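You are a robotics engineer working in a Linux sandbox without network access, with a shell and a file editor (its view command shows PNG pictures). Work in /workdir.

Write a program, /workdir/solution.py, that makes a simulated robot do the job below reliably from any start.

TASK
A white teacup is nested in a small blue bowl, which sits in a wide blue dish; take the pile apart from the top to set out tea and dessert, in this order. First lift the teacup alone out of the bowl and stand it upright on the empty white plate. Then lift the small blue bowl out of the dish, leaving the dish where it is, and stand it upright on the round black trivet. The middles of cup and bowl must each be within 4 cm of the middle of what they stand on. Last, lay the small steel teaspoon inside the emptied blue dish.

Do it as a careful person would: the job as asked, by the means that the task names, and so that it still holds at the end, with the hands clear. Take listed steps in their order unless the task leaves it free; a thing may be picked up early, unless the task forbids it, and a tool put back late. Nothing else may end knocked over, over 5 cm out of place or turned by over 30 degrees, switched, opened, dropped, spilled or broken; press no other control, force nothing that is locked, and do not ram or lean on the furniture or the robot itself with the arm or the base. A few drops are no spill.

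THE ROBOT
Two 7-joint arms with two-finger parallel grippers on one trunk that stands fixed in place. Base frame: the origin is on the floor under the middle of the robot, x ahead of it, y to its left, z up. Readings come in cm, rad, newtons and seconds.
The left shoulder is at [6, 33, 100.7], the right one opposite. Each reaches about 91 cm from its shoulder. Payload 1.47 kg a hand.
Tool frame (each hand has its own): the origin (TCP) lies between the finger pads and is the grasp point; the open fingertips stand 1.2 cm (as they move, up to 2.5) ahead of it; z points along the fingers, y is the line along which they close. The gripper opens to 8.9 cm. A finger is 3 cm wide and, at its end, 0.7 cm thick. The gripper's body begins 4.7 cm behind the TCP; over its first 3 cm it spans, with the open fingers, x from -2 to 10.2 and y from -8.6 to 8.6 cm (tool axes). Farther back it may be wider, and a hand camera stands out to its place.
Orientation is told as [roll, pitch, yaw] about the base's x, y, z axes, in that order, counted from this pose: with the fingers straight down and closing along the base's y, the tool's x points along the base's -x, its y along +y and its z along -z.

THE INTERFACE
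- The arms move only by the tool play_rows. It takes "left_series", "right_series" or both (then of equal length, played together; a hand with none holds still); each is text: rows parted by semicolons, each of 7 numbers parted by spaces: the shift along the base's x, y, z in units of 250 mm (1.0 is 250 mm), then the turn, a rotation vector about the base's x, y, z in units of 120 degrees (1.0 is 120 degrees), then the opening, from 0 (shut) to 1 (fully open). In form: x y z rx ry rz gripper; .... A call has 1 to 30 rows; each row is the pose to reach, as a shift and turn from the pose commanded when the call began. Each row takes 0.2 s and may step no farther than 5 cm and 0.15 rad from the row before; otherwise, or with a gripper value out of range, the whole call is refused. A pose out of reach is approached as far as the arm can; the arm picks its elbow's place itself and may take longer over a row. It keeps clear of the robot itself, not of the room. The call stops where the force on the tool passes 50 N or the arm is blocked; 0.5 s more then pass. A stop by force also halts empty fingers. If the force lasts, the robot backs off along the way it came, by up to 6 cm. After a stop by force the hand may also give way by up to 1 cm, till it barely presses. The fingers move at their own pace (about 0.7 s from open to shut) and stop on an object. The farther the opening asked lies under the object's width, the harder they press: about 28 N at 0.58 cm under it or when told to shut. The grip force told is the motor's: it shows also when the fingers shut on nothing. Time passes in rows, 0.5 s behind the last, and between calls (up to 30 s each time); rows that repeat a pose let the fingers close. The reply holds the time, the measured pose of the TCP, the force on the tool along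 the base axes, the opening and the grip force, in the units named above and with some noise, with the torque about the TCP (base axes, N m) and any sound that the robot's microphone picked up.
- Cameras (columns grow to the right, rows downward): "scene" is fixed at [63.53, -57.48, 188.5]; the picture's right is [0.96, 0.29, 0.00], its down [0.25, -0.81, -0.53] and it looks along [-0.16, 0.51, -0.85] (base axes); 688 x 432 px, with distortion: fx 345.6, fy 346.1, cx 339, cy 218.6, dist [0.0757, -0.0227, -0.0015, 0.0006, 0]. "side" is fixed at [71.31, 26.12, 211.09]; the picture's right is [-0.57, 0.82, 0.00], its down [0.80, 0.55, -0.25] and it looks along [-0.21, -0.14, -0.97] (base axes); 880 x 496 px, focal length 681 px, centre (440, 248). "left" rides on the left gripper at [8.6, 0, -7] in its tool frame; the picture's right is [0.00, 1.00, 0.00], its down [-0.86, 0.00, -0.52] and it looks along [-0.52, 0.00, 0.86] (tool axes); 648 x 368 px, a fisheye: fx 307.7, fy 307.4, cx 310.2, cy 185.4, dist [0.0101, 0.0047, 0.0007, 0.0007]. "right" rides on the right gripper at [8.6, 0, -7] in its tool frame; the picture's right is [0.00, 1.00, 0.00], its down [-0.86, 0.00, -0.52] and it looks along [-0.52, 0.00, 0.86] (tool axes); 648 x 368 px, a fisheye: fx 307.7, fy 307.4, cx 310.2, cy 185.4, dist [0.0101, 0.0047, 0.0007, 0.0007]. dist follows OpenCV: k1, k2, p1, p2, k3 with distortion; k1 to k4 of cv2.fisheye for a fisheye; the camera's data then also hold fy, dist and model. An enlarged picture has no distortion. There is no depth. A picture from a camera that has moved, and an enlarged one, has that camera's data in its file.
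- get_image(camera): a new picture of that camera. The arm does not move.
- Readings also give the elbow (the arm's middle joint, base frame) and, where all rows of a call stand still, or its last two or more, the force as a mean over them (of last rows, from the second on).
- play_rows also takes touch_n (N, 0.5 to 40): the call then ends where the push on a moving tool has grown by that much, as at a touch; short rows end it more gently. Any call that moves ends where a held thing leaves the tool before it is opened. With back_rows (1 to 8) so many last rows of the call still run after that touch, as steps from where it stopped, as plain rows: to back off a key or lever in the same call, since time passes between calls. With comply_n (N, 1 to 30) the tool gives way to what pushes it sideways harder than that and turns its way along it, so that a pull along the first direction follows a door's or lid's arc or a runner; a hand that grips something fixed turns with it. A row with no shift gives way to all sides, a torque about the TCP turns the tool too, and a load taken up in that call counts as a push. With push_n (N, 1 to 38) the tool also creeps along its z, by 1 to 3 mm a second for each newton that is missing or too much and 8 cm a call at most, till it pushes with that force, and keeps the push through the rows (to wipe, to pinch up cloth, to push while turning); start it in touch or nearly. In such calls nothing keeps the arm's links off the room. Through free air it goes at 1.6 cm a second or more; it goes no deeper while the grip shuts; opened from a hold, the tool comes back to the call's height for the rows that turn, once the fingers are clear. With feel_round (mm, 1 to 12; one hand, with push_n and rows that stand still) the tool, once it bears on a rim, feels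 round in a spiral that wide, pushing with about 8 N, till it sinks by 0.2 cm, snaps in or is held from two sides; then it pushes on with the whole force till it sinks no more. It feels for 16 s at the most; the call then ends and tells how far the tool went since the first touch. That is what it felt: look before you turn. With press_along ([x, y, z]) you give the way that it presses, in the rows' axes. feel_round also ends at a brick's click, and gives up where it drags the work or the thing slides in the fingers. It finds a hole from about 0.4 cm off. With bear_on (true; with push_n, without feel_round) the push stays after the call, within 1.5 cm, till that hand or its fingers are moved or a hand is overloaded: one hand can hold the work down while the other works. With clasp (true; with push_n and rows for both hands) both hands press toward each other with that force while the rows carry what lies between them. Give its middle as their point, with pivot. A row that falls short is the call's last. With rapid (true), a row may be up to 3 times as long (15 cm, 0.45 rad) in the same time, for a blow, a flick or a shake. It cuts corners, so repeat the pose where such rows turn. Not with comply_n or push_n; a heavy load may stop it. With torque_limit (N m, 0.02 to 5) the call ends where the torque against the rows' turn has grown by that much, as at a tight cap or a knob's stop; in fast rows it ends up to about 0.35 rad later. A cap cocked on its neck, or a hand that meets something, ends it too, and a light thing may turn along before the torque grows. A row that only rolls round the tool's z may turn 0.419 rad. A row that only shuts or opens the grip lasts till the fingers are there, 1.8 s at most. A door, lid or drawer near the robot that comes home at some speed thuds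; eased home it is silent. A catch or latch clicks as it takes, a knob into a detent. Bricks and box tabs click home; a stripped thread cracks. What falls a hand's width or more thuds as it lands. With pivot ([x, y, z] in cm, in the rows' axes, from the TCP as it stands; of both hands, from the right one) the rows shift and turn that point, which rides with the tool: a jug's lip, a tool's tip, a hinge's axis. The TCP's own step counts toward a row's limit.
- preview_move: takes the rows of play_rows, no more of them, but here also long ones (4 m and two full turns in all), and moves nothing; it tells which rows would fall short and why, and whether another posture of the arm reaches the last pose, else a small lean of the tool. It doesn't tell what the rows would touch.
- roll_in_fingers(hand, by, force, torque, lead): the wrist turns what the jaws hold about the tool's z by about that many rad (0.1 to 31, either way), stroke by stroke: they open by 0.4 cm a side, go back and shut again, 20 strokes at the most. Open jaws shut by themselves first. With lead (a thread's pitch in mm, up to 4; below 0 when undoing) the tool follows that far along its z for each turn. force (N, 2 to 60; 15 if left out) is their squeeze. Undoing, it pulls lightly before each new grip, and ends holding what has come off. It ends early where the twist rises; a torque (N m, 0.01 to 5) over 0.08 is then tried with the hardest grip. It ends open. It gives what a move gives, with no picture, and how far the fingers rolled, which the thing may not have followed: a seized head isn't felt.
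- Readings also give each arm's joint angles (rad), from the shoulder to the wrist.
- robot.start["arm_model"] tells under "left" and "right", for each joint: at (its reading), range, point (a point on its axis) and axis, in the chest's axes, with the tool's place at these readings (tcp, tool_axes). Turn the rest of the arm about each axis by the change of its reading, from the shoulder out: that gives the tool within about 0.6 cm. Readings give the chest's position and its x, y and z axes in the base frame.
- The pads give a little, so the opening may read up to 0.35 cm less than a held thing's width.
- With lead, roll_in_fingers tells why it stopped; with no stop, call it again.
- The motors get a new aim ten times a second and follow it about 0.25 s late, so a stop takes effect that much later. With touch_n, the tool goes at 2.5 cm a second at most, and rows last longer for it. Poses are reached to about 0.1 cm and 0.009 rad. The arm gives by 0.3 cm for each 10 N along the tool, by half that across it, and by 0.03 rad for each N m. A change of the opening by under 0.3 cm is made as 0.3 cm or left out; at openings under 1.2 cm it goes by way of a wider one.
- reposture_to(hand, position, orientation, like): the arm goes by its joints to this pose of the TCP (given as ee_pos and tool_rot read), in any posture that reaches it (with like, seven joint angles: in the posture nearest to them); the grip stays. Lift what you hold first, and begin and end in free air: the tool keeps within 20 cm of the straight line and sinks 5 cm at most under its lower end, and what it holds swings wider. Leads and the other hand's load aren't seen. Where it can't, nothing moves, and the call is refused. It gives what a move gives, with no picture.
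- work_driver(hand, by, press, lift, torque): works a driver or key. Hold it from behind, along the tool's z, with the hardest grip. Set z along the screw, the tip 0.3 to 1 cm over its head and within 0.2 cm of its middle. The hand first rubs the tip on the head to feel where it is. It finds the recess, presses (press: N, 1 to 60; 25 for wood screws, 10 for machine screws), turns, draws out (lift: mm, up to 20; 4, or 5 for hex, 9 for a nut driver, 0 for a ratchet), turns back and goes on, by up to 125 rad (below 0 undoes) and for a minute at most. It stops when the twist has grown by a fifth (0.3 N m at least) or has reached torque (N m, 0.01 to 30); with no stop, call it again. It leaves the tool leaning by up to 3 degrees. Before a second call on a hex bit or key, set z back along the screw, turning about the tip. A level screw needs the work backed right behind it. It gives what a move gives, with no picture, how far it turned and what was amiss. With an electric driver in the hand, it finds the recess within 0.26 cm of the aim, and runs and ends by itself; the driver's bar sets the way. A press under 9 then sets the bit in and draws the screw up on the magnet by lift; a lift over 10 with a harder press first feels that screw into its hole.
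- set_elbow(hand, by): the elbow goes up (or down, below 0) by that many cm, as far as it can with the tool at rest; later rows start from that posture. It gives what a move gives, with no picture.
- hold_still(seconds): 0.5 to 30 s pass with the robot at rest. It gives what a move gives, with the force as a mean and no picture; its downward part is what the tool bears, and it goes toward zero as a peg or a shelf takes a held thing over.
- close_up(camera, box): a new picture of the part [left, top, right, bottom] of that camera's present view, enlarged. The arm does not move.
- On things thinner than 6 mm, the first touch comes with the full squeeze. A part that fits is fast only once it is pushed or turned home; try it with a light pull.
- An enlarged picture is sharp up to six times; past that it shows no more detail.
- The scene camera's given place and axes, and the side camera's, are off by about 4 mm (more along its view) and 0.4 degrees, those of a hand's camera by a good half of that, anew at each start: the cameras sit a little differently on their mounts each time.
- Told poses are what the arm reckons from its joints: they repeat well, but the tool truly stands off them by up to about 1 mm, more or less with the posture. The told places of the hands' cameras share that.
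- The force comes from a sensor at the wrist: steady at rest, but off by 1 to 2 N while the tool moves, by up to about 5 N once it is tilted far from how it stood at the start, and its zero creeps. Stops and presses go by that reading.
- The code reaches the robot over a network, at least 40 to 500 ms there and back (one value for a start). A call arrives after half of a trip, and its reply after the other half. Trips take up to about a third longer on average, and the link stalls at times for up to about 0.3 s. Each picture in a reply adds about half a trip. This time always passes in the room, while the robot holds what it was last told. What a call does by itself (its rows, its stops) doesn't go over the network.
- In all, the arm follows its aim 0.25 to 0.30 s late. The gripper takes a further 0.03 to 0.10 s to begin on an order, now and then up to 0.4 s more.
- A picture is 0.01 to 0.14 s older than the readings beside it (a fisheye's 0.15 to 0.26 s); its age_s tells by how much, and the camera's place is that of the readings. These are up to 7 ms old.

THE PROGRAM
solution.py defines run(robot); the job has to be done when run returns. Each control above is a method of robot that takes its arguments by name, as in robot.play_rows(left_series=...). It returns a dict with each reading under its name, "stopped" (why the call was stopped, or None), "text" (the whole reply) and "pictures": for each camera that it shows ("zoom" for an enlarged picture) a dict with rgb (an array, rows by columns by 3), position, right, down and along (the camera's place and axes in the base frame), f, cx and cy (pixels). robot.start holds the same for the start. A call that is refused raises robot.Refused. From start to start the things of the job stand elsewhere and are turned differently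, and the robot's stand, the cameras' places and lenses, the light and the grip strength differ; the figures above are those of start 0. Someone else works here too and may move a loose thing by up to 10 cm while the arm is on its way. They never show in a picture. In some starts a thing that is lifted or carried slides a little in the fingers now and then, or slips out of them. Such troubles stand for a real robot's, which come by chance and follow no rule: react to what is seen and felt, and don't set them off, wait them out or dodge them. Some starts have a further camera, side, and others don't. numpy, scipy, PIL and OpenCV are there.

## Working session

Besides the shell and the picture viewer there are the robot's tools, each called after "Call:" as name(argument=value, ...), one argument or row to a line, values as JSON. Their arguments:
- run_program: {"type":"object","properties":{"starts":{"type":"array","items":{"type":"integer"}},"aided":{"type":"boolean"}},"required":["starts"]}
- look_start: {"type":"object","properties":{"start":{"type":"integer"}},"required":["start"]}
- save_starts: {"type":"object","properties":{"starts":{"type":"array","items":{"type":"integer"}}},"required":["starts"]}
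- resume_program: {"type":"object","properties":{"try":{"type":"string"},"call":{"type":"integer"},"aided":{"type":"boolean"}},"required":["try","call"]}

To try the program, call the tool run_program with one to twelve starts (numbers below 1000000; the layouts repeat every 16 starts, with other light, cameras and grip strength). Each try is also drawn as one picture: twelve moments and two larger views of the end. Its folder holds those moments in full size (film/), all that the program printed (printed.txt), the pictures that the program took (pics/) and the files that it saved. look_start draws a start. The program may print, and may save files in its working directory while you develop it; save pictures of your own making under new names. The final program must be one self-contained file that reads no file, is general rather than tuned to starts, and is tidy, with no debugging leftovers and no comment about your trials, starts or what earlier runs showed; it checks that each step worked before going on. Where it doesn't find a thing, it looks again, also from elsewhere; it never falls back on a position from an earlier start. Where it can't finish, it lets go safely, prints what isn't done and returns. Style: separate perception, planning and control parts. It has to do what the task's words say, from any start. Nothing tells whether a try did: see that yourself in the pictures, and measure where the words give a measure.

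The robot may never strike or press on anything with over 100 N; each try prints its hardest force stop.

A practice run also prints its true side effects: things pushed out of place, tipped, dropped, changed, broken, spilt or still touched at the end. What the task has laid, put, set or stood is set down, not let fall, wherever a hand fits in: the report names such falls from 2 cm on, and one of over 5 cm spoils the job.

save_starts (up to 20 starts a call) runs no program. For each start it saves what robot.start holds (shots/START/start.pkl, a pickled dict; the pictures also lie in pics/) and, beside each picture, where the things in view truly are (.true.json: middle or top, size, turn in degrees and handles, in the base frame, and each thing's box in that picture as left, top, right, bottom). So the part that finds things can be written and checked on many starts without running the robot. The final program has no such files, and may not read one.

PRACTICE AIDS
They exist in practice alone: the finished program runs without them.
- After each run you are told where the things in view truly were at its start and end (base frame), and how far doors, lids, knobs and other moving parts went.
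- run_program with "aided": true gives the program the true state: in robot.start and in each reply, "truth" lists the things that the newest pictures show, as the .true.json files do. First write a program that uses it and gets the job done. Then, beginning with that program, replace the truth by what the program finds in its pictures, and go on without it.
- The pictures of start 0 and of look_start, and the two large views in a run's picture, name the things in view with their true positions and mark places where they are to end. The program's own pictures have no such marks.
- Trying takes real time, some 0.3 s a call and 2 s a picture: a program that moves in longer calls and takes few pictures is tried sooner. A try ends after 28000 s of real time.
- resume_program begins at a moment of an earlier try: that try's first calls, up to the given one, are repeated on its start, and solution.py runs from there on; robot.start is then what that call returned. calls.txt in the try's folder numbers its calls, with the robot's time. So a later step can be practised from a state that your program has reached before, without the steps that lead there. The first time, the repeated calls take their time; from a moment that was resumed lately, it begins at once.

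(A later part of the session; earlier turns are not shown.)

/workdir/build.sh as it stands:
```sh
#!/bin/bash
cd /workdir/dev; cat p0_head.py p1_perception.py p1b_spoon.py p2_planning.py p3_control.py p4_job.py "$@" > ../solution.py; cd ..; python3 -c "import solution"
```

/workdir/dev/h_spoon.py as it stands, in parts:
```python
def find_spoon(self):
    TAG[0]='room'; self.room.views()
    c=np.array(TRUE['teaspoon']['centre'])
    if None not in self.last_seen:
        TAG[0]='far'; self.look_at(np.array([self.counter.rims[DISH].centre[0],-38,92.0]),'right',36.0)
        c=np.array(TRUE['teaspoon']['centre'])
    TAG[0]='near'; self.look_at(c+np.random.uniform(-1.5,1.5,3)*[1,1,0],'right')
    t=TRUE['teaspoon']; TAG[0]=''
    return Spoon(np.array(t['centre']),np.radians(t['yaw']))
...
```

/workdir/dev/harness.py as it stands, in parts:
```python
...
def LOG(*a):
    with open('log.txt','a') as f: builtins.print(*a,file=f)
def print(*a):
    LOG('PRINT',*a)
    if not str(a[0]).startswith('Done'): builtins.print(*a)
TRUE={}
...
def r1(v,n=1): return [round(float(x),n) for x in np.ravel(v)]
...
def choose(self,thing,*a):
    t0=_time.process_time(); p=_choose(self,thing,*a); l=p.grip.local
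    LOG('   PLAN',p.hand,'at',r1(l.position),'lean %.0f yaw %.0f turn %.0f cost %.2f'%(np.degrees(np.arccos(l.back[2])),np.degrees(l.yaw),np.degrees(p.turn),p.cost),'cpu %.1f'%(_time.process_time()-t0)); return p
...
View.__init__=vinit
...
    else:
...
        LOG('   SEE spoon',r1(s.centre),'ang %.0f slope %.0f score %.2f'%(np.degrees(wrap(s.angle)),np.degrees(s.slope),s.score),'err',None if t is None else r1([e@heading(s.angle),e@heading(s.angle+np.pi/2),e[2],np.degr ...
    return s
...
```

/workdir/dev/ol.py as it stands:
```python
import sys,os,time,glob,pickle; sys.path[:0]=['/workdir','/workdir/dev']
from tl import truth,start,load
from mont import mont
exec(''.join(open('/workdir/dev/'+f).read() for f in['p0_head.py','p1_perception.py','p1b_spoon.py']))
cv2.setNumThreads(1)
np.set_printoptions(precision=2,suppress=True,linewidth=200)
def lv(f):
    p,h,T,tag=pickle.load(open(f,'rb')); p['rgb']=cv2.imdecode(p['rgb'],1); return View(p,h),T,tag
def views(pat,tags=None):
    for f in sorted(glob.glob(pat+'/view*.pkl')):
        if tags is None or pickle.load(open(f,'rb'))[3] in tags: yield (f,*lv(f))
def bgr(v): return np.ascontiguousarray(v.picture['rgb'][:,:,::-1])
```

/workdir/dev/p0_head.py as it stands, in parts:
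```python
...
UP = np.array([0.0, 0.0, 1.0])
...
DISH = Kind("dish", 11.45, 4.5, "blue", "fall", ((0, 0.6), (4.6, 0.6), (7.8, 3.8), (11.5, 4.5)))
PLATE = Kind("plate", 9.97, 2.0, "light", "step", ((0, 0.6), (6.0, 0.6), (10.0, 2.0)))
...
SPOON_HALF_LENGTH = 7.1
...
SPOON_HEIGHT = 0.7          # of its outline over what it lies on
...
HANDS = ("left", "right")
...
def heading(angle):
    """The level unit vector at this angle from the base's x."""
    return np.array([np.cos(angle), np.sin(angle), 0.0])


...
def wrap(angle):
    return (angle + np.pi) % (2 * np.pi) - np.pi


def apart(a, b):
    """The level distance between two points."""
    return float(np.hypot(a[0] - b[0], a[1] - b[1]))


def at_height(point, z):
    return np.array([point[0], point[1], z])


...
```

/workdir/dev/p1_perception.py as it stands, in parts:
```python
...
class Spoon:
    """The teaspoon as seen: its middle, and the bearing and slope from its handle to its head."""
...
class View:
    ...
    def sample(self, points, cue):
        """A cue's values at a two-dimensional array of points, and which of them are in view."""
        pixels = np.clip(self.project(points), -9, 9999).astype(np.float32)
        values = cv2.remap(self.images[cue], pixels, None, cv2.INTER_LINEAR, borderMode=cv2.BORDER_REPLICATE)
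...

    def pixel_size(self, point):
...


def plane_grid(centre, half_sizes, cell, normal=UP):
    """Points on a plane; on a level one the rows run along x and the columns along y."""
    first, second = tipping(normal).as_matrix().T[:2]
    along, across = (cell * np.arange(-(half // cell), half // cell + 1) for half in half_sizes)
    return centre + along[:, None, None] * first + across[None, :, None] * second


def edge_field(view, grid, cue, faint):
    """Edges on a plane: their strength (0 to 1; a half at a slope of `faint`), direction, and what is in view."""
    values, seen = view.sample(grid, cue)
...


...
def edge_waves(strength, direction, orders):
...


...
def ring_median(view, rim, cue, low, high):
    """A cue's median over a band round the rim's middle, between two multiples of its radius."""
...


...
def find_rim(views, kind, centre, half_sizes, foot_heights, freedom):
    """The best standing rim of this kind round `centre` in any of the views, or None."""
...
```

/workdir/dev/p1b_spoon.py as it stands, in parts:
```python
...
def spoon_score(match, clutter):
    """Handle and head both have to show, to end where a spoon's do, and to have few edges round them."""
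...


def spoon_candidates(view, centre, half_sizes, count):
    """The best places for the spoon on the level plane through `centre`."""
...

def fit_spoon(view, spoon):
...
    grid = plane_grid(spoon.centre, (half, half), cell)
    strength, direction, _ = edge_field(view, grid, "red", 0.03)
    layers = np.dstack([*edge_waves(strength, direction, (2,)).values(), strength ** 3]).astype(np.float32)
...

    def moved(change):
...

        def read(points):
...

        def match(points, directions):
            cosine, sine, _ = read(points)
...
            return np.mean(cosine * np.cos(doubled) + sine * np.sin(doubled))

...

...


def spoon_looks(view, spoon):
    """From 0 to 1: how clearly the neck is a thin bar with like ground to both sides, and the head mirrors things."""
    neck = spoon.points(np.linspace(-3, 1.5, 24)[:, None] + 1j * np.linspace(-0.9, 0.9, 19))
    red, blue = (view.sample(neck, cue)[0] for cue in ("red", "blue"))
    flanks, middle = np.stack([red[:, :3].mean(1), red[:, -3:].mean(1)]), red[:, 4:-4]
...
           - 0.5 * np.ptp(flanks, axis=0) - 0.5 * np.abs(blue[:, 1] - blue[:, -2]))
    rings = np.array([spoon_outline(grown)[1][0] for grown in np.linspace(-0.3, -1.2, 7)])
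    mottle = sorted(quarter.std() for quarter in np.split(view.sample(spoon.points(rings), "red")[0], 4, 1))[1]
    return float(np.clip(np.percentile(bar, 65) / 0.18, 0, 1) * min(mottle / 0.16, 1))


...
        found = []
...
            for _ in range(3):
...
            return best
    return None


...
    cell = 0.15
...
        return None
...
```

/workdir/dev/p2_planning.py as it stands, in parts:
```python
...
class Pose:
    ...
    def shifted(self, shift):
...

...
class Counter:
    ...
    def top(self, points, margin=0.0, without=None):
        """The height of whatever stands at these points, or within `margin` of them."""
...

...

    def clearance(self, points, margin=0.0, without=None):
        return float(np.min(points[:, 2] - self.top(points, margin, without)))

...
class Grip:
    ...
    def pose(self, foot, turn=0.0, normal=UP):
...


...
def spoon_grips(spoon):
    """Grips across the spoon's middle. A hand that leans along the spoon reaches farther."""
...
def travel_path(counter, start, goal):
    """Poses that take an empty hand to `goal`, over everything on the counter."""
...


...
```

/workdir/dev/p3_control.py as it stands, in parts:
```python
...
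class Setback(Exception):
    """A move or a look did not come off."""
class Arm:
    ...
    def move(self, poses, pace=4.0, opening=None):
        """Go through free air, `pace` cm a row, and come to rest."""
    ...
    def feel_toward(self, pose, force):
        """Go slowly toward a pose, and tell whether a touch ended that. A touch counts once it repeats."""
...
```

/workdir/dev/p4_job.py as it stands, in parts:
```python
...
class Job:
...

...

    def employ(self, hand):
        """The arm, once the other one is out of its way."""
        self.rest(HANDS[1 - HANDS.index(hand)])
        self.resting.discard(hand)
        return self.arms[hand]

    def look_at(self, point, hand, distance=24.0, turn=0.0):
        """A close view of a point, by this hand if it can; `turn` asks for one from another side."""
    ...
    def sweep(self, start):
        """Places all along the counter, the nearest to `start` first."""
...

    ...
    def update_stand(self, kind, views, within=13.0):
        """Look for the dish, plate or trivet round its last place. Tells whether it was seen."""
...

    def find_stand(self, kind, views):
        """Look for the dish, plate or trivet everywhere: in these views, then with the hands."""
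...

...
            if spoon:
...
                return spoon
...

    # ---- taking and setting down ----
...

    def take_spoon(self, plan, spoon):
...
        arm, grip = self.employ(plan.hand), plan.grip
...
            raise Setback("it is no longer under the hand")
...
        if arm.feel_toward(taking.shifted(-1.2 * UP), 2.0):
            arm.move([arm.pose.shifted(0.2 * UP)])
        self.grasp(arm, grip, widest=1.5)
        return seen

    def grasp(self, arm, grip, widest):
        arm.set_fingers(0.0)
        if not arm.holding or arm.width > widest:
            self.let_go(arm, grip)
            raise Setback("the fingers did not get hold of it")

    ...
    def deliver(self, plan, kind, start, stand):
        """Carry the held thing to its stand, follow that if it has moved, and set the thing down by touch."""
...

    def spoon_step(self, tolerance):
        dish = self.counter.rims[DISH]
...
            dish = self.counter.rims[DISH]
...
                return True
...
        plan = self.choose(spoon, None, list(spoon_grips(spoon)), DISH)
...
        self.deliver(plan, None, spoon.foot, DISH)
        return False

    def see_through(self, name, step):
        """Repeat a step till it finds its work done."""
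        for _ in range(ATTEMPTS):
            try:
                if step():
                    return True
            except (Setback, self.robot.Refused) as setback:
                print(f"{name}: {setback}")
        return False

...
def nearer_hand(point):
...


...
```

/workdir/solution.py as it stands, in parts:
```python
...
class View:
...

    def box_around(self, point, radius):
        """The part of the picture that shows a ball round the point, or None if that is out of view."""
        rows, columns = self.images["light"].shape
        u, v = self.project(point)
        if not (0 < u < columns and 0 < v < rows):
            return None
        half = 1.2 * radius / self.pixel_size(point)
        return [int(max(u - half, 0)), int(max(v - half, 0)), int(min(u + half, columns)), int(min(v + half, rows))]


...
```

```bash
cd /workdir && python3 - <<'E'
s=open('dev/p1b_spoon.py').read()
i=s.index('def spoon_scorer'); j=s.index('def spoon_looks')
s=s[:i]+'''def fit_spoon(view, spoon):
    """Shift and turn the spoon, at its height and slope, till its outline lies best on the edges."""
    cell, half = max(0.16, 0.7 * view.pixel_size(spoon.centre)), SPOON_HALF_LENGTH + 7
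    grid = plane_grid(spoon.centre, (half, half), cell)
    strength, direction, _ = edge_field(view, grid, "red", 0.03)
    layers = np.dstack([*edge_waves(strength, direction, (2,)).values(), strength ** 3]).astype(np.float32)
    camera = view.position - spoon.centre

    def moved(change):
        trial = Spoon(spoon.centre + at_height(change, 0.0), spoon.angle + change[2] / SPOON_HALF_LENGTH, spoon.slope)

        def read(points):
            rays = trial.points(points) - view.position
            cells = (camera - rays * camera[2] / rays[:, 2:])[None, :, 1::-1] / cell + len(grid) // 2
            return cv2.remap(layers, cells.astype(np.float32), None, cv2.INTER_LINEAR)[0].T

        def match(points, directions):
            cosine, sine, _ = read(points)
            doubled = 2 * (directions + trial.angle)
            return np.mean(cosine * np.cos(doubled) + sine * np.sin(doubled))

        return replace(trial, score=float(spoon_score(match, lambda points: read(points)[2].mean())))

    return moved(minimize(lambda change: -moved(change).score, np.zeros(3), method="Nelder-Mead",
                          options={"initial_simplex": 0.25 * np.eye(4, 3, -1), "xatol": 0.02, "fatol": 1e-3}).x)


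'''+s[j:]
s=s.replace('''    bar = np.median(np.maximum(flanks.min(0) - middle.min(1), middle.max(1) - flanks.max(0))
                    - 0.5 * np.ptp(flanks, axis=0) - 0.5 * np.abs(blue[:, 1] - blue[:, -2]))
''','''    bar = (np.maximum(flanks.min(0) - middle.min(1), middle.max(1) - flanks.max(0))
           - 0.5 * np.ptp(flanks, axis=0) - 0.5 * np.abs(blue[:, 1] - blue[:, -2]))
''').replace('np.clip(bar / 0.18, 0, 1)','np.clip(np.percentile(bar, 65) / 0.18, 0, 1)')
s+='''def find_spoon(view, centre, half_sizes, counter):
    """The spoon round `centre`, on the counter or on what stands there, or None."""
    for level in (0.0, 4.0):
        found = []
        for spoon in spoon_candidates(view, at_height(centre, counter.height + level + SPOON_HEIGHT), half_sizes, 6):
            for _ in range(3):
                spoon = fit_spoon(view, counter.resting(spoon, view.position))
            found.append(replace(spoon, score=spoon.score * spoon_looks(view, spoon)))
        best = max(found, key=lambda spoon: spoon.score)
        if best.score > 0.52:
            return best
    return None


def spoon_over_dish(view, dish):
    """The middle of a spoon-long thing that shows against the blue of the dish, or None."""
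    cell = 0.15
    grid = plane_grid(dish.centre, (DISH.radius, DISH.radius), cell)
    blue, seen = view.sample(grid, "blue")
    limit = 0.4 * ring_median(view, dish, "blue", 0.2, 0.9) + 0.6 * ring_median(view, dish, "blue", 1.1, 1.3)
    grey = seen & (blue < limit) & (np.linalg.norm(grid - dish.centre, axis=-1) < DISH.radius - 0.7)
    count, labels = cv2.connectedComponents(cv2.dilate(grey.astype(np.uint8), np.ones((7, 7), np.uint8)))
    if count < 2:
        return None
    points = grid[grey & (labels == np.bincount(labels[grey]).argmax())]
    middle, radius = cv2.minEnclosingCircle(points[:, :2].astype(np.float32))
    return at_height(middle, dish.centre[2]) if 0.65 < radius / SPOON_HALF_LENGTH < 1.3 else None


'''
open('dev/p1b_spoon.py','w').write(s)

s=open('dev/p1_perception.py').read()
i=s.index('\n    def box_around'); j=s.index('\n\ndef plane_grid')
s=s[:i]+s[j:]
open('dev/p1_perception.py','w').write(s)

s=open('dev/p2_planning.py').read()
s=s.replace('''    def clearance(self''','''    def resting(self, spoon, camera):
        """The spoon, moved along the camera's line of sight and sloped so that it rests on what is under it."""
        along = np.linspace(-6.5, 6.5, 26)
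        heights = self.top(spoon.points(along))
        slopes = (heights[None, 13:] - heights[:13, None]) / (along[None, 13:] - along[:13, None])
        middles = heights[:13, None] - slopes * along[:13, None]
        sight = spoon.centre - camera
        return Spoon(camera + sight * (middles.max() + SPOON_HEIGHT - camera[2]) / sight[2], spoon.angle,
                     np.arcsin(np.clip(slopes.flat[middles.argmax()], -0.6, 0.6)))

    def clearance(self''')
open('dev/p2_planning.py','w').write(s)

s=open('dev/p4_job.py').read()
s=s.replace('''    def find_spoon(self):
        raise NotImplementedError
''','''    def seek_spoon(self):
        """The spoon: round where it was last, from two sides, and then all along the counter, the free part first."""
        looks = [(self.last_seen[None], 26.0, turn) for turn in (0.0, np.pi / 2)] if None in self.last_seen else []
        looks += [(place, 35.0, 0.0) for place in self.sweep(self.counter.rims[PLATE].centre)[::-1]]
        for place, distance, turn in looks:
            view = self.look_at(at_height(place, self.counter.height + 2.0), nearer_hand(place), distance, turn)
            spoon = find_spoon(view, place, (0.65 * distance,) * 2, self.counter)
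            if spoon:
                self.last_seen[None] = spoon.centre
                return spoon
        raise Setback("the teaspoon is nowhere to be seen")
''')
i=s.index('    def take_spoon'); j=s.index('    def grasp')
s=s[:i]+'''    def take_spoon(self, plan, spoon):
        """After a last look, feel for what the spoon lies on and shut the fingers just over that."""
        arm, grip = self.employ(plan.hand), plan.grip
        ready = grip.pose(spoon.foot, normal=spoon.normal).shifted(4.0 * UP)
        arm.move(travel_path(self.counter, arm.pose, ready), pace=3.0, opening=grip.opening)
        seen = find_spoon(arm.view(), spoon.centre, (3, 3), self.counter)
        if not seen or apart(seen.centre, spoon.centre) > 2.5 or abs(wrap(seen.angle - spoon.angle)) > 0.2:
            raise Setback("it is no longer under the hand")
        taking = grip.pose(seen.foot, wrap(seen.angle - spoon.angle), seen.normal)
        arm.move([taking.shifted(1.8 * UP)], pace=1.5)
        if arm.feel_toward(taking.shifted(-1.2 * UP), 2.0):
            arm.move([arm.pose.shifted(0.2 * UP)])
        self.grasp(arm, grip, widest=1.5)
        return seen

'''+s[j:]
i=s.index('    def spoon_step'); j=s.index('    def see_through')
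s=s[:i]+'''    def spoon_step(self, tolerance):
        dish = self.counter.rims[DISH]
        if None in self.last_seen and apart(self.last_seen[None], dish.centre) < 2 * DISH.radius:
            view = self.look_at(dish.centre, self.busy_hand(), 27.0)
            if not self.update_stand(DISH, [view]):
                self.find_stand(DISH, self.room.views())
                raise Setback("the dish was not at its place")
            dish = self.counter.rims[DISH]
            middle = spoon_over_dish(view, dish)
            if middle is not None and apart(middle, dish.centre) < tolerance:
                return True
        spoon = self.seek_spoon()
        plan = self.choose(spoon, None, list(spoon_grips(spoon)), DISH)
        spoon = self.take_spoon(plan, spoon)
        self.deliver(plan, None, spoon.foot, DISH)
        return False

'''+s[j:]
s=s.replace('''    def employ(self, hand):''','''    def busy_hand(self):
        return min(HANDS, key=lambda hand: hand in self.resting)

    def employ(self, hand):''')
open('dev/p4_job.py','w').write(s)

s=open('dev/harness.py').read()
s+='''_find_spoon=find_spoon
def find_spoon(view,centre,half,counter):
    t0=_time.process_time(); s=_find_spoon(view,centre,half,counter); t=TRUE.get('teaspoon')
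    if s is None: LOG('   SEE spoon NONE')
    else:
        e=None if t is None else s.centre-t['centre']
        LOG('   SEE spoon',r1(s.centre),'ang %.0f slope %.0f score %.2f'%(np.degrees(wrap(s.angle)),np.degrees(s.slope),s.score),'err',None if t is None else r1([e@heading(s.angle),e@heading(s.angle+np.pi/2),e[2],np.degrees(wrap(s.angle-np.radians(t['yaw'])))],2),'cpu %.1f'%(_time.process_time()-t0))
    return s
_sod=spoon_over_dish
def spoon_over_dish(view,dish):
    m=_sod(view,dish); LOG('   INDISH',None if m is None else r1(m-dish.centre)); return m
'''
open('dev/harness.py','w').write(s)
E
cat > dev/t10.py <<'E'
from ol import *
for f,v,T,tag in views('runs/011*',['near']):
    d=np.array(T['serving dish']['centre'])
    if apart(d,T['teaspoon']['centre'])<6:
        r=find_rim([v],DISH,d,(13,13),[90.],2); print(f,spoon_over_dish(v,r)-r.centre,np.array(T['teaspoon']['centre'])-d,ring_median(v,r,'blue',.2,.9),ring_median(v,r,'blue',1.1,1.3))
E
python3 dev/t10.py; ./build.sh harness.py
```

```text
runs/011_start16/view031.pkl [-0.37 -0.23  0.  ] [-0.6  0.   0.9] 0.8349947333335876 -0.12499138712882996
runs/011_start17/view031.pkl [1.67 0.99 0.  ] [1.3 0.8 0.6] 0.8375113010406494 -0.1354467123746872
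runs/011_start18/view027.pkl [ 0.68 -0.45  0.  ] [ 0.3 -0.3  0.9] 0.8582141995429993 -0.10853999108076096
runs/011_start19/view027.pkl [-1.05 -0.75  0.  ] [-0.8 -0.5  0.7] 0.9162402153015137 -0.04115930572152138
runs/011_start20/view027.pkl [-0.15 -0.37  0.  ] [-0.3 -0.2  0.9] 0.8239811658859253 -0.13768699765205383
runs/011_start21/view033.pkl [ 0.15 -0.45  0.  ] [-0.2 -0.3  0.9] 0.9027549028396606 -0.06769144535064697
runs/011_start22/view032.pkl [ 0.07 -0.23  0.  ] [0.1 0.  0.9] 0.7794872522354126 -0.20361465215682983
runs/011_start23/view027.pkl [-0.38  0.08  0.  ] [ 0.  -0.1  0.9] 0.7603759169578552 -0.14706625044345856
runs/011_start24/view032.pkl [-0.38 -0.82  0.  ] [-0.5 -0.8  0.8] 0.8174673914909363 -0.11742597818374634
runs/011_start25/view040.pkl [-0.22 -0.08  0.  ] [-0.3 -0.2  0.9] 0.8283056020736694 -0.11469036340713501
runs/011_start26/view027.pkl [1.35 1.13 0.  ] [1.  0.8 0.7] 0.8764108419418335 -0.052858784794807434
runs/011_start27/view027.pkl [-0.22 -0.3   0.  ] [ 0.  -0.3  0.9] 0.8919219374656677 -0.054908476769924164
```

```bash
cd /workdir && ./build.sh harness.py && grep -c "TRUE\[" solution.py && cat > dev/summ.py <<'E'
import sys,glob,re
for d in sorted(glob.glob(sys.argv[1])):
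    L=open(d+'/log.txt').read().split('\n')
    sc=[re.search(r'score (\S+)',l).group(1) if 'score' in l else 'NONE' for l in L if 'SEE spoon' in l]
    none=[l.split('SEE ')[1][:-5] for l in L if 'NONE' in l and 'spoon' not in l]
    tilt={n:max([int(re.search(r'tilt (\d+)',l).group(1)) for l in L if 'TRUE '+n in l] or [0]) for n in('teacup','rice bowl','teaspoon','serving')}
    F=max(max(abs(float(x)) for x in re.search(r' F \[(.*?)\]',l).group(1).split(',')) for l in L if ' F [' in l)
    print(d[5:],'spoon',*sc,'| none',none,'| tilt',*tilt.values(),'| F',F,'| prev',sum('preview' in l for l in L),'|',*[l.split(':')[-1] for l in L if l.startswith('PRINT') and 'Done' not in l])
E
```

```text
1
```

Call:
run_program(
  starts=[28,29,30,31,32,33,34,35,36,37,38,39],
  aided=true,
)

```text
start 28: the program ran to its end; ended at 114 s after 71 calls; force stops 0; side effects: none; picture: runs/012_start28/film.png
truly, at the start (base frame, cm): teacup middle [59.0, 4.9, 95.1], turned -90.0 degrees; side plate middle [57.2, 36.0, 91.0], turned -62.0 degrees; rice bowl middle [59.0, 4.9, 93.3], turned -90.0 degrees; trivet middle [56.5, -19.5, 90.9], turned -75.0 degrees; teaspoon middle [53.8, -50.1, 90.7], turned 59.0 degrees; serving dish middle [59.0, 5.0, 92.2], turned -90.0 degrees
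truly, at the end (base frame, cm): teacup middle [57.4, 34.4, 93.7], turned -87.0 degrees; side plate middle [57.2, 36.0, 91.0], turned -62.0 degrees; rice bowl middle [56.4, -19.8, 94.5], turned -91.0 degrees; trivet middle [56.5, -19.5, 90.9], turned -75.0 degrees; teaspoon middle [59.0, 4.6, 93.1], turned 58.0 degrees; serving dish middle [59.0, 5.0, 92.2], turned -90.0 degrees
truly, parts that move: left burner knob turns from 0 (shut) to 170 (open) degrees: 0 at the start, 0 to 0 on the way, 0 at the end; middle burner knob turns from 0 (shut) to 170 (open) degrees: 0 at the start, 0 to 0 on the way, 0 at the end; kitchen scale tare button slides from 0 (shut) to 2 (open) mm: -0 at the start, -0 to -0 on the way, -0 at the end; right burner knob turns from 0 (shut) to 170 (open) degrees: 0 at the start, 0 to 0 on the way, 0 at the end; left pan cupboard door turns from 0 (shut) to 108 (open) degrees: 0 at the start, 0 to 0 on the way, 0 at the end

start 29: the program ran to its end; ended at 105 s after 72 calls; force stops 0; side effects: none; picture: runs/012_start29/film.png
truly, at the start (base frame, cm): teacup middle [64.0, 9.9, 95.1], turned -90.0 degrees; side plate middle [64.8, 49.8, 91.0], turned -125.0 degrees; rice bowl middle [64.0, 9.9, 93.3], turned -90.0 degrees; trivet middle [59.2, -15.1, 90.9], turned 163.0 degrees; teaspoon middle [58.6, -44.2, 90.7], turned -102.0 degrees; serving dish middle [64.0, 10.0, 92.2], turned -90.0 degrees
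truly, at the end (base frame, cm): teacup middle [64.6, 48.8, 93.7], turned -92.0 degrees; side plate middle [64.8, 49.8, 91.0], turned -125.0 degrees; rice bowl middle [59.1, -14.5, 94.5], turned -94.0 degrees; trivet middle [59.2, -15.1, 90.9], turned 163.0 degrees; teaspoon middle [64.7, 10.4, 93.0], turned -125.0 degrees; serving dish middle [64.0, 10.0, 92.2], turned -90.0 degrees
truly, parts that move: left burner knob turns from 0 (shut) to 170 (open) degrees: 0 at the start, 0 to 0 on the way, 0 at the end; middle burner knob turns from 0 (shut) to 170 (open) degrees: 0 at the start, 0 to 0 on the way, 0 at the end; kitchen scale tare button slides from 0 (shut) to 2 (open) mm: -0 at the start, -0 to -0 on the way, -0 at the end; right burner knob turns from 0 (shut) to 170 (open) degrees: 0 at the start, 0 to 0 on the way, 0 at the end

start 30: the program ran to its end; ended at 112 s after 77 calls; force stops 0; side effects: none; picture: runs/012_start30/film.png
truly, at the start (base frame, cm): teacup middle [59.0, 14.9, 95.1], turned -90.0 degrees; side plate middle [54.4, 62.5, 91.0], turned 8.0 degrees; rice bowl middle [59.0, 14.9, 93.3], turned -90.0 degrees; trivet middle [59.2, -8.4, 90.9], turned -91.0 degrees; teaspoon middle [57.8, -30.8, 90.7], turned -74.0 degrees; serving dish middle [59.0, 15.0, 92.2], turned -90.0 degrees
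truly, at the end (base frame, cm): teacup middle [54.9, 61.5, 93.7], turned -89.0 degrees; side plate middle [54.4, 62.5, 91.0], turned 8.0 degrees; rice bowl middle [59.6, -7.5, 94.5], turned -90.0 degrees; trivet middle [59.2, -8.4, 90.9], turned -91.0 degrees; teaspoon middle [59.7, 14.7, 93.1], turned -127.0 degrees; serving dish middle [59.0, 15.0, 92.2], turned -90.0 degrees
truly, parts that move: left burner knob turns from 0 (shut) to 170 (open) degrees: 0 at the start, 0 to 0 on the way, 0 at the end; middle burner knob turns from 0 (shut) to 170 (open) degrees: 0 at the start, 0 to 0 on the way, 0 at the end; kitchen scale tare button slides from 0 (shut) to 2 (open) mm: -0 at the start, -0 to -0 on the way, -0 at the end; right burner knob turns from 0 (shut) to 170 (open) degrees: 0 at the start, 0 to 0 on the way, 0 at the end; left pan cupboard door turns from 0 (shut) to 108 (open) degrees: 0 at the start, 0 to 0 on the way, 0 at the end
lay the teaspoon in the dish: it is no longer under the hand

start 31: the program ran to its end; ended at 146 s after 85 calls; force stops 0; side effects: none; picture: runs/012_start31/film.png
truly, at the start (base frame, cm): teacup middle [64.0, 9.9, 95.1], turned -90.0 degrees; side plate middle [62.3, 45.9, 91.0], turned -150.0 degrees; rice bowl middle [64.0, 9.9, 93.3], turned -90.0 degrees; trivet middle [61.6, -20.8, 90.9], turned -14.0 degrees; teaspoon middle [69.0, -42.7, 90.7], turned 176.0 degrees; serving dish middle [64.0, 10.0, 92.2], turned -90.0 degrees
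truly, at the end (base frame, cm): teacup middle [62.6, 45.0, 93.7], turned -93.0 degrees; side plate middle [62.3, 45.9, 91.0], turned -150.0 degrees; rice bowl middle [61.8, -20.4, 94.5], turned -95.0 degrees; trivet middle [61.6, -20.8, 90.9], turned -14.0 degrees; teaspoon middle [64.6, 9.2, 93.1], turned -173.0 degrees; serving dish middle [64.0, 10.0, 92.2], turned -90.0 degrees
truly, parts that move: left burner knob turns from 0 (shut) to 170 (open) degrees: 0 at the start, 0 to 0 on the way, 0 at the end; middle burner knob turns from 0 (shut) to 170 (open) degrees: 0 at the start, 0 to 0 on the way, 0 at the end; kitchen scale tare button slides from 0 (shut) to 2 (open) mm: -0 at the start, -0 to -0 on the way, -0 at the end; right burner knob turns from 0 (shut) to 170 (open) degrees: 0 at the start, 0 to 0 on the way, 0 at the end; left pan cupboard door turns from 0 (shut) to 108 (open) degrees: 0 at the start, 0 to 0 on the way, 0 at the end
lay the teaspoon in the dish: it slipped out of the fingers

start 32: the program ran to its end; ended at 124 s after 81 calls; force stops 0; side effects: none; picture: runs/012_start32/film.png
truly, at the start (base frame, cm): teacup middle [54.0, 9.9, 95.1], turned -90.0 degrees; side plate middle [53.8, 51.0, 91.0], turned -48.0 degrees; rice bowl middle [54.0, 9.9, 93.3], turned -90.0 degrees; trivet middle [55.0, -18.9, 90.9], turned -27.0 degrees; teaspoon middle [61.7, -38.1, 90.7], turned -44.0 degrees; serving dish middle [54.0, 10.0, 92.2], turned -90.0 degrees
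truly, at the end (base frame, cm): teacup middle [53.8, 50.0, 93.7], turned -90.0 degrees; side plate middle [53.8, 51.0, 91.0], turned -48.0 degrees; rice bowl middle [55.8, -19.3, 94.5], turned -90.0 degrees; trivet middle [55.0, -18.9, 90.9], turned -27.0 degrees; teaspoon middle [54.2, 9.7, 93.1], turned -19.0 degrees; serving dish middle [54.0, 10.0, 92.2], turned -90.0 degrees
truly, parts that move: left burner knob turns from 0 (shut) to 170 (open) degrees: 0 at the start, 0 to 0 on the way, 0 at the end; middle burner knob turns from 0 (shut) to 170 (open) degrees: 0 at the start, 0 to 0 on the way, 0 at the end; kitchen scale tare button slides from 0 (shut) to 2 (open) mm: -0 at the start, -0 to -0 on the way, -0 at the end; right burner knob turns from 0 (shut) to 170 (open) degrees: 0 at the start, 0 to 0 on the way, 0 at the end
lay the teaspoon in the dish: it is no longer under the hand

start 33: the program ran to its end; ended at 128 s after 72 calls; force stops 0; side effects: none; picture: runs/012_start33/film.png
truly, at the start (base frame, cm): teacup middle [64.0, 14.9, 95.1], turned -90.0 degrees; side plate middle [64.2, 59.6, 91.0], turned -30.0 degrees; rice bowl middle [64.0, 14.9, 93.3], turned -90.0 degrees; trivet middle [60.7, -9.3, 90.9], turned -81.0 degrees; teaspoon middle [68.1, -43.7, 90.7], turned -121.0 degrees; serving dish middle [64.0, 15.0, 92.2], turned -90.0 degrees
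truly, at the end (base frame, cm): teacup middle [64.8, 58.6, 93.7], turned -94.0 degrees; side plate middle [64.2, 59.6, 91.0], turned -30.0 degrees; rice bowl middle [60.7, -8.3, 94.5], turned -93.0 degrees; trivet middle [60.7, -9.3, 90.9], turned -81.0 degrees; teaspoon middle [65.4, 15.6, 92.8], turned -148.0 degrees; serving dish middle [64.0, 15.0, 92.2], turned -90.0 degrees
truly, parts that move: left burner knob turns from 0 (shut) to 170 (open) degrees: 0 at the start, 0 to 0 on the way, 0 at the end; middle burner knob turns from 0 (shut) to 170 (open) degrees: 0 at the start, 0 to 0 on the way, 0 at the end; kitchen scale tare button slides from 0 (shut) to 2 (open) mm: -0 at the start, -0 to -0 on the way, -0 at the end; right burner knob turns from 0 (shut) to 170 (open) degrees: 0 at the start, 0 to 0 on the way, 0 at the end

start 34: the program ran to its end; ended at 141 s after 81 calls; force stops 0; side effects: none; picture: runs/012_start34/film.png
truly, at the start (base frame, cm): teacup middle [59.0, 4.9, 95.1], turned -90.0 degrees; side plate middle [56.8, 53.9, 91.0], turned 53.0 degrees; rice bowl middle [59.0, 4.9, 93.3], turned -90.0 degrees; trivet middle [60.6, -21.6, 90.9], turned -177.0 degrees; teaspoon middle [56.7, -38.6, 90.7], turned -33.0 degrees; serving dish middle [59.0, 5.0, 92.2], turned -90.0 degrees
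truly, at the end (base frame, cm): teacup middle [56.4, 53.0, 93.7], turned -95.0 degrees; side plate middle [56.8, 53.9, 91.0], turned 53.0 degrees; rice bowl middle [60.4, -21.7, 94.5], turned -99.0 degrees; trivet middle [60.6, -21.6, 90.9], turned -177.0 degrees; teaspoon middle [59.1, 4.7, 93.1], turned -16.0 degrees; serving dish middle [59.0, 5.0, 92.2], turned -90.0 degrees
truly, parts that move: left burner knob turns from 0 (shut) to 170 (open) degrees: 0 at the start, 0 to 0 on the way, 0 at the end; middle burner knob turns from 0 (shut) to 170 (open) degrees: 0 at the start, 0 to 0 on the way, 0 at the end; kitchen scale tare button slides from 0 (shut) to 2 (open) mm: -0 at the start, -0 to -0 on the way, -0 at the end; right burner knob turns from 0 (shut) to 170 (open) degrees: 0 at the start, 0 to 0 on the way, 0 at the end

start 35: the program ran to its end; ended at 159 s after 94 calls; force stops 0; side effects: none; picture: runs/012_start35/film.png
truly, at the start (base frame, cm): teacup middle [59.0, 14.9, 95.1], turned -90.0 degrees; side plate middle [52.7, 44.7, 91.0], turned -178.0 degrees; rice bowl middle [59.0, 14.9, 93.3], turned -90.0 degrees; trivet middle [61.1, -10.5, 90.9], turned -97.0 degrees; teaspoon middle [60.6, -30.2, 90.7], turned 15.0 degrees; serving dish middle [59.0, 15.0, 92.2], turned -90.0 degrees
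truly, at the end (base frame, cm): teacup middle [53.0, 43.0, 93.7], turned -92.0 degrees; side plate middle [52.7, 44.7, 91.0], turned -178.0 degrees; rice bowl middle [60.9, -11.1, 94.5], turned -90.0 degrees; trivet middle [61.1, -10.5, 90.9], turned -97.0 degrees; teaspoon middle [59.0, 15.0, 93.1], turned 27.0 degrees; serving dish middle [59.0, 15.0, 92.2], turned -90.0 degrees
truly, parts that move: left burner knob turns from 0 (shut) to 170 (open) degrees: 0 at the start, 0 to 0 on the way, 0 at the end; middle burner knob turns from 0 (shut) to 170 (open) degrees: 0 at the start, 0 to 0 on the way, 0 at the end; kitchen scale tare button slides from 0 (shut) to 2 (open) mm: -0 at the start, -0 to -0 on the way, -0 at the end; right burner knob turns from 0 (shut) to 170 (open) degrees: 0 at the start, 0 to 0 on the way, 0 at the end; left pan cupboard door turns from 0 (shut) to 108 (open) degrees: 0 at the start, 0 to 0 on the way, 0 at the end
lay the teaspoon in the dish: the teaspoon is nowhere to be seen

start 36: the program ran to its end; ended at 116 s after 74 calls; force stops 0; side effects: none; picture: runs/012_start36/film.png
truly, at the start (base frame, cm): teacup middle [54.0, 9.9, 95.1], turned -90.0 degrees; side plate middle [54.8, 53.2, 91.0], turned -164.0 degrees; rice bowl middle [54.0, 9.9, 93.3], turned -90.0 degrees; trivet middle [49.8, -25.5, 90.9], turned 1.0 degrees; teaspoon middle [59.9, -42.7, 90.7], turned -42.0 degrees; serving dish middle [54.0, 10.0, 92.2], turned -90.0 degrees; left burner knob middle [72.7, -13.0, 91.7], turned to 0.0 degrees (shut 0.0, open 170.0); middle burner knob middle [72.7, -25.0, 91.7], turned to 0.0 degrees (shut 0.0, open 170.0)
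truly, at the end (base frame, cm): teacup middle [54.5, 52.3, 93.7], turned -93.0 degrees; side plate middle [54.8, 53.2, 91.0], turned -164.0 degrees; rice bowl middle [49.5, -25.8, 94.5], turned -93.0 degrees; trivet middle [49.8, -25.5, 90.9], turned 1.0 degrees; teaspoon middle [53.8, 9.9, 93.1], turned -21.0 degrees; serving dish middle [54.0, 10.0, 92.2], turned -90.0 degrees
truly, parts that move: left burner knob turns from 0 (shut) to 170 (open) degrees: 0 at the start, 0 to 0 on the way, 0 at the end; middle burner knob turns from 0 (shut) to 170 (open) degrees: 0 at the start, 0 to 0 on the way, 0 at the end; kitchen scale tare button slides from 0 (shut) to 2 (open) mm: -0 at the start, -0 to -0 on the way, -0 at the end; right burner knob turns from 0 (shut) to 170 (open) degrees: 0 at the start, 0 to 0 on the way, 0 at the end

start 37: the program ran to its end; ended at 119 s after 84 calls; force stops 0; side effects: none; picture: runs/012_start37/film.png
truly, at the start (base frame, cm): teacup middle [59.0, 9.9, 95.1], turned -90.0 degrees; side plate middle [55.1, 50.6, 91.0], turned -14.0 degrees; rice bowl middle [59.0, 9.9, 93.3], turned -90.0 degrees; trivet middle [52.9, -16.5, 90.9], turned -9.0 degrees; teaspoon middle [50.4, -42.3, 90.7], turned 159.0 degrees; serving dish middle [59.0, 10.0, 92.2], turned -90.0 degrees
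truly, at the end (base frame, cm): teacup middle [54.7, 49.4, 93.7], turned -92.0 degrees; side plate middle [55.1, 50.6, 91.0], turned -14.0 degrees; rice bowl middle [53.2, -16.1, 94.5], turned -92.0 degrees; trivet middle [52.9, -16.5, 90.9], turned -9.0 degrees; teaspoon middle [60.3, 10.8, 92.8], turned -134.0 degrees; serving dish middle [59.0, 10.0, 92.2], turned -90.0 degrees
truly, parts that move: left burner knob turns from 0 (shut) to 170 (open) degrees: 0 at the start, 0 to 0 on the way, 0 at the end; middle burner knob turns from 0 (shut) to 170 (open) degrees: 0 at the start, 0 to 0 on the way, 0 at the end; kitchen scale tare button slides from 0 (shut) to 2 (open) mm: -0 at the start, -0 to -0 on the way, -0 at the end; right burner knob turns from 0 (shut) to 170 (open) degrees: 0 at the start, 0 to 0 on the way, 0 at the end
lay the teaspoon in the dish: it is no longer under the hand

start 38: the program ran to its end; ended at 139 s after 81 calls; force stops 0; side effects: none; picture: runs/012_start38/film.png
truly, at the start (base frame, cm): teacup middle [54.0, 4.9, 95.1], turned -90.0 degrees; side plate middle [51.7, 33.8, 91.0], turned -108.0 degrees; rice bowl middle [54.0, 4.9, 93.3], turned -90.0 degrees; trivet middle [49.3, -20.6, 90.9], turned -178.0 degrees; teaspoon middle [52.1, -39.3, 90.7], turned 128.0 degrees; serving dish middle [54.0, 5.0, 92.2], turned -90.0 degrees; left burner knob middle [72.7, -18.0, 91.7], turned to 0.0 degrees (shut 0.0, open 170.0)
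truly, at the end (base frame, cm): teacup middle [51.8, 33.3, 93.7], turned -91.0 degrees; side plate middle [51.7, 33.8, 91.0], turned -108.0 degrees; rice bowl middle [49.3, -20.9, 94.5], turned -91.0 degrees; trivet middle [49.3, -20.6, 90.9], turned -178.0 degrees; teaspoon middle [54.2, 4.8, 93.0], turned 130.0 degrees; serving dish middle [54.0, 5.0, 92.2], turned -90.0 degrees
truly, parts that move: left burner knob turns from 0 (shut) to 170 (open) degrees: 0 at the start, 0 to 0 on the way, 0 at the end; middle burner knob turns from 0 (shut) to 170 (open) degrees: 0 at the start, 0 to 0 on the way, 0 at the end; kitchen scale tare button slides from 0 (shut) to 2 (open) mm: -0 at the start, -0 to -0 on the way, -0 at the end; right burner knob turns from 0 (shut) to 170 (open) degrees: 0 at the start, 0 to 0 on the way, 0 at the end

start 39: the program ran to its end; ended at 121 s after 74 calls; force stops 0; side effects: none; picture: runs/012_start39/film.png
truly, at the start (base frame, cm): teacup middle [54.0, 9.9, 95.1], turned -90.0 degrees; side plate middle [54.0, 56.3, 91.0], turned -90.0 degrees; rice bowl middle [54.0, 9.9, 93.3], turned -90.0 degrees; trivet middle [50.1, -22.4, 90.9], turned -68.0 degrees; teaspoon middle [56.8, -46.8, 90.7], turned 94.0 degrees; serving dish middle [54.0, 10.0, 92.2], turned -90.0 degrees; left burner knob middle [72.7, -13.0, 91.7], turned to 0.0 degrees (shut 0.0, open 170.0)
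truly, at the end (base frame, cm): teacup middle [53.8, 55.7, 93.7], turned -87.0 degrees; side plate middle [54.0, 56.3, 91.0], turned -90.0 degrees; rice bowl middle [49.8, -21.8, 94.5], turned -87.0 degrees; trivet middle [50.1, -22.4, 90.9], turned -68.0 degrees; teaspoon middle [54.2, 9.7, 93.0], turned 94.0 degrees; serving dish middle [54.0, 10.0, 92.2], turned -90.0 degrees
truly, parts that move: left burner knob turns from 0 (shut) to 170 (open) degrees: 0 at the start, 0 to 0 on the way, 0 at the end; middle burner knob turns from 0 (shut) to 170 (open) degrees: 0 at the start, 0 to 0 on the way, 0 at the end; kitchen scale tare button slides from 0 (shut) to 2 (open) mm: -0 at the start, -0 to -0 on the way, -0 at the end; right burner knob turns from 0 (shut) to 170 (open) degrees: 0 at the start, 0 to 0 on the way, 0 at the end
```

```bash
cd /workdir && ./build.sh && cp solution.py dev/good_v1.py && python3 dev/summ.py 'runs/012*'; sed -n '/Done: stand the small/,$p' runs/012_start35/log.txt | grep -v get_image | cut -c1-190 | head -44; echo; sed -n '/Done: stand the small/,$p' runs/012_start31/log.txt | grep -v get_image | cut -c1-190 | head -24
```

```text
012_start28 spoon 0.66 0.81 | none [] | tilt 2 1 7 0 | F 1.8 | prev 0 |
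012_start29 spoon 0.71 0.80 | none [] | tilt 2 1 7 0 | F 1.5 | prev 0 |
012_start30 spoon 0.85 0.58 0.80 0.68 | none [] | tilt 2 0 93 0 | F 1.8 | prev 0 |  it is no longer under the hand
012_start31 spoon 0.76 0.75 0.86 0.75 | none [] | tilt 2 1 94 0 | F 2.7 | prev 0 |  it slipped out of the fingers
012_start32 spoon NONE 0.66 NONE 0.64 0.66 | none [] | tilt 1 0 18 0 | F 1.5 | prev 0 |  it is no longer under the hand
012_start33 spoon 0.83 0.75 | none [] | tilt 2 2 16 0 | F 2.7 | prev 0 |
012_start34 spoon NONE 0.66 0.72 | none ['hand dish', 'hand dish'] | tilt 6 1 1 0 | F 3.3 | prev 0 |
012_start35 spoon NONE NONE NONE NONE NONE NONE 0.54 0.67 | none [] | tilt 1 1 18 0 | F 2.1 | prev 0 |  the teaspoon is nowhere to be seen
012_start36 spoon 0.68 0.75 | none ['hand dish'] | tilt 2 2 5 0 | F 1.6 | prev 0 |
012_start37 spoon 0.55 NONE 0.61 0.54 | none ['hand dish', 'hand dish'] | tilt 2 0 97 0 | F 1.8 | prev 0 |  it is no longer under the hand
012_start38 spoon NONE 0.66 0.56 | none ['hand dish'] | tilt 2 1 10 0 | F 2.2 | prev 0 |
012_start39 spoon 0.81 0.62 | none [] | tilt 2 0 7 0 | F 1.4 | prev 0 |
PRINT Done: stand the small bowl on the trivet
53 r t 74.9 [54.2, -49.4, 117.6] [12.0, -2.0, -102.0] F [0.2, -0.3, -0.3] w 8.88 elb [10.0, -35.0, 130.0] j7 -1.684 
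   VIEW 18 
   SEE spoon NONE
56 r t 82.2 [53.7, -27.6, 117.8] [12.0, 2.0, -97.0] F [0.0, -0.2, -0.2] w 8.88 elb [8.0, -33.0, 130.0] j7 -1.306 
   VIEW 19 
   SEE spoon NONE
59 r t 89.3 [54.1, -5.7, 118.0] [10.0, 6.0, -92.0] F [-0.1, -0.4, -0.1] w 8.88 elb [14.0, -28.0, 129.0] j7 -1.0 
   VIEW 20 
   SEE spoon NONE
61 r t 97.2 [34.0, -33.1, 118.2] [-0.0, 0.0, -90.0] F [0.3, 0.3, 0.0] w 8.88 elb [-5.0, -40.0, 128.0] j7 -1.372 
63 l t 99.6 [53.4, 16.7, 117.8] [-12.0, 2.0, 84.0] F [0.1, 0.4, -0.1] w 8.84 elb [12.0, 36.0, 130.0] j7 -1.176 
   VIEW 21 
   SEE spoon NONE
66 l t 106.7 [53.4, 38.4, 117.6] [-12.0, -2.0, 90.0] F [0.1, -0.1, -0.2] w 8.84 elb [9.0, 46.0, 128.0] j7 -1.299 
   VIEW 22 
   SEE spoon NONE
PRINT lay the teaspoon in the dish: the teaspoon is nowhere to be seen
68 l t 113.6 [34.0, 32.9, 118.2] [-0.0, -0.0, 90.0] F [-0.1, -0.2, 0.0] w 8.84 elb [1.0, 50.0, 124.0] j7 -1.0 
70 r t 116.0 [54.3, -49.3, 117.5] [12.0, -2.0, -102.0] F [-0.2, 0.1, -0.1] w 8.88 elb [10.0, -35.0, 130.0] j7 -1.674 
   VIEW 23 
   SEE spoon NONE
73 r t 123.0 [53.7, -27.5, 117.9] [12.0, 2.0, -96.0] F [0.3, -0.1, 0.2] w 8.88 elb [8.0, -34.0, 130.0] j7 -1.293 
   VIEW 24 
   SEE spoon [60.1, -29.5, 90.9] ang 10 slope 0 score 0.54 err [-0.39, 0.8, 0.18, -5.21] cpu 4.5
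   PLAN right at [-0.1, -0.0, 3.0] lean 18 yaw -170 turn 20 cost 0.84 cpu 0.0
76 r t 131.4 [59.9, -29.6, 97.2] [-0.0, 18.0, -170.0] F [0.0, -0.3, 0.0] w 2.59 elb [12.0, -32.0, 130.0] j7 -0.173 
   VIEW 25 
   SEE spoon [60.3, -29.8, 90.9] ang 15 slope 0 score 0.67 err [-0.17, 0.46, 0.18, -0.16] cpu 0.9
78 r t 133.8 [60.2, -29.8, 95.0] [0.0, 18.0, -165.0] F [0.0, -0.3, 0.1] w 2.59 elb [13.0, -32.0, 130.0] j7 -0.319 
79 r t 135.9 [60.2, -29.8, 92.8] [0.0, 18.0, -165.0] F [0.3, -0.1, 0.4] w 2.59 elb [14.0, -32.0, 129.0] j7 -0.342 TOUCH
80 r t 137.0 [60.2, -29.8, 92.8] [0.0, 18.0, -165.0] F [-0.2, -0.5, 0.4] w 2.59 elb [14.0, -32.0, 129.0] j7 -0.342 TOUCH
81 r t 138.2 [60.2, -29.8, 93.0] [-0.0, 18.0, -165.0] F [0.0, -0.3, 0.2] w 2.59 elb [14.0, -32.0, 129.0] j7 -0.34 
82 r t 139.8 [60.2, -29.8, 93.0] [-0.0, 18.0, -165.0] F [-0.1, -0.4, 0.0] w 0.63 elb [14.0, -32.0, 129.0] j7 -0.34 
       TRUE teaspoon [60.5, -29.9, 90.7] yaw 12.0 tilt 15 [89.6, 91.9]
83 r t 145.1 [58.7, 15.0, 98.7] [0.0, 18.0, -150.0] F [0.1, -0.3, -0.4] w 0.63 elb [22.0, -18.0, 121.0] j7 0.274 
       TRUE teaspoon [59.0, 15.1, 96.4] yaw 27.0 tilt 16 [95.3, 97.5]
   VIEW 26 
   SEE hand dish dof 2 [58.7, 15.2, 90.2] score 0.97 tilt 0 dist 15 err [-0.29, 0.23, 0.18] cpu 0.0
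85 r t 147.0 [58.7, 15.0, 97.3] [0.0, 18.0, -150.0] F [0.0, -0.5, -0.6] w 0.63 elb [21.0, -18.0, 121.0] j7 0.26 TOUCH
       TRUE teaspoon [59.0, 15.1, 95.0] yaw 27.0 tilt 16 [93.9, 96.1]
86 r t 149.0 [58.7, 15.0, 95.5] [0.0, 18.0, -150.0] F [1.3, 0.0, 0.6] w 0.63 elb [22.0, -18.0, 121.0] j7 0.264 TOUCH
       TRUE teaspoon [59.1, 15.1, 93.2] yaw 27.0 tilt 16 [92.1, 94.4]
87 r t 150.2 [58.7, 15.0, 95.5] [0.0, 18.0, -150.0] F [0.7, 0.1, 0.0] w 0.63 elb [22.0, -18.0, 121.0] j7 0.264 TOUCH

PRINT Done: stand the small bowl on the trivet
51 r t 83.7 [61.6, -51.2, 118.2] [8.0, 9.0, -159.0] F [-0.4, 0.0, 0.5] w 8.88 elb [20.0, -35.0, 127.0] j7 -0.764 
   VIEW 18 
   SEE spoon [69.2, -42.5, 90.9] ang 177 slope 0 score 0.76 err [-0.15, -0.2, 0.19, 1.1] cpu 2.4
   PLAN right at [-0.2, 0.0, 3.0] lean 26 yaw 177 turn 0 cost 1.05 cpu 0.0
54 r t 90.0 [69.0, -42.5, 97.2] [0.0, 26.0, 177.0] F [-0.4, -0.5, -0.2] w 2.6 elb [19.0, -32.0, 127.0] j7 -0.33 
   VIEW 19 
   SEE spoon [68.9, -42.6, 90.9] ang 177 slope 0 score 0.75 err [0.09, -0.13, 0.19, 0.87] cpu 0.9
56 r t 93.1 [68.7, -42.5, 95.0] [-0.0, 26.0, 177.0] F [-0.4, -0.5, -0.1] w 2.6 elb [20.0, -32.0, 127.0] j7 -0.351 
57 r t 95.5 [68.7, -42.5, 92.9] [-0.0, 26.0, 177.0] F [-0.2, -0.9, 0.5] w 2.6 elb [21.0, -32.0, 127.0] j7 -0.391 TOUCH
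58 r t 96.8 [68.7, -42.6, 92.9] [-0.0, 26.0, 177.0] F [-0.4, -0.4, 0.5] w 2.6 elb [21.0, -32.0, 127.0] j7 -0.391 TOUCH
59 r t 98.4 [68.7, -42.6, 93.1] [0.0, 26.0, 177.0] F [-0.4, -0.8, -0.5] w 2.6 elb [21.0, -32.0, 127.0] j7 -0.38 
60 r t 100.3 [68.7, -42.6, 93.1] [-0.0, 26.0, 177.0] F [-0.1, -0.4, 0.0] w 0.61 elb [21.0, -32.0, 127.0] j7 -0.38 
       TRUE teaspoon [69.0, -42.7, 90.7] yaw 176.0 tilt 5 [89.9, 91.5]
61 r t 102.2 [68.1, -36.1, 99.3] [0.0, 26.0, 177.0] F [-0.5, -0.3, -0.4] w 0.0 elb [17.0, -31.0, 128.0] j7 -0.112 stopped in row 6 (right hand): the held thing left the tool; the commanded p
       TRUE teaspoon [70.3, -41.7, 90.7] yaw -180.0 tilt 18 [89.6, 91.9]
62 r t 103.8 [68.1, -36.1, 99.3] [-0.0, 26.0, 177.0] F [-0.2, -0.4, -0.1] w 2.6 elb [17.0, -31.0, 128.0] j7 -0.113 
63 r t 105.7 [66.3, -36.0, 102.9] [-0.0, 26.0, 177.0] F [-0.1, -0.5, -0.6] w 2.6 elb [15.0, -32.0, 129.0] j7 -0.059 
PRINT lay the teaspoon in the dish: it slipped out of the fingers
65 r t 107.9 [64.5, -35.9, 109.4] [0.0, 12.0, 177.0] F [-0.3, -0.2, 0.0] w 8.84 elb [17.0, -31.0, 128.0] j7 -0.072 
   VIEW 20 
   SEE spoon [70.5, -41.5, 90.9] ang -180 slope 0 score 0.86 err [-0.21, -0.17, 0.19, 0.41] cpu 1.6
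   PLAN right at [-0.2, -0.0, 3.0] lean 26 yaw -180 turn 0 cost 0.98 cpu 0.0
68 r t 112.8 [70.2, -41.6, 97.2] [0.0, 26.0, -180.0] F [-0.6, -0.6, -0.1] w 2.56 elb [20.0, -32.0, 127.0] j7 -0.394 
```

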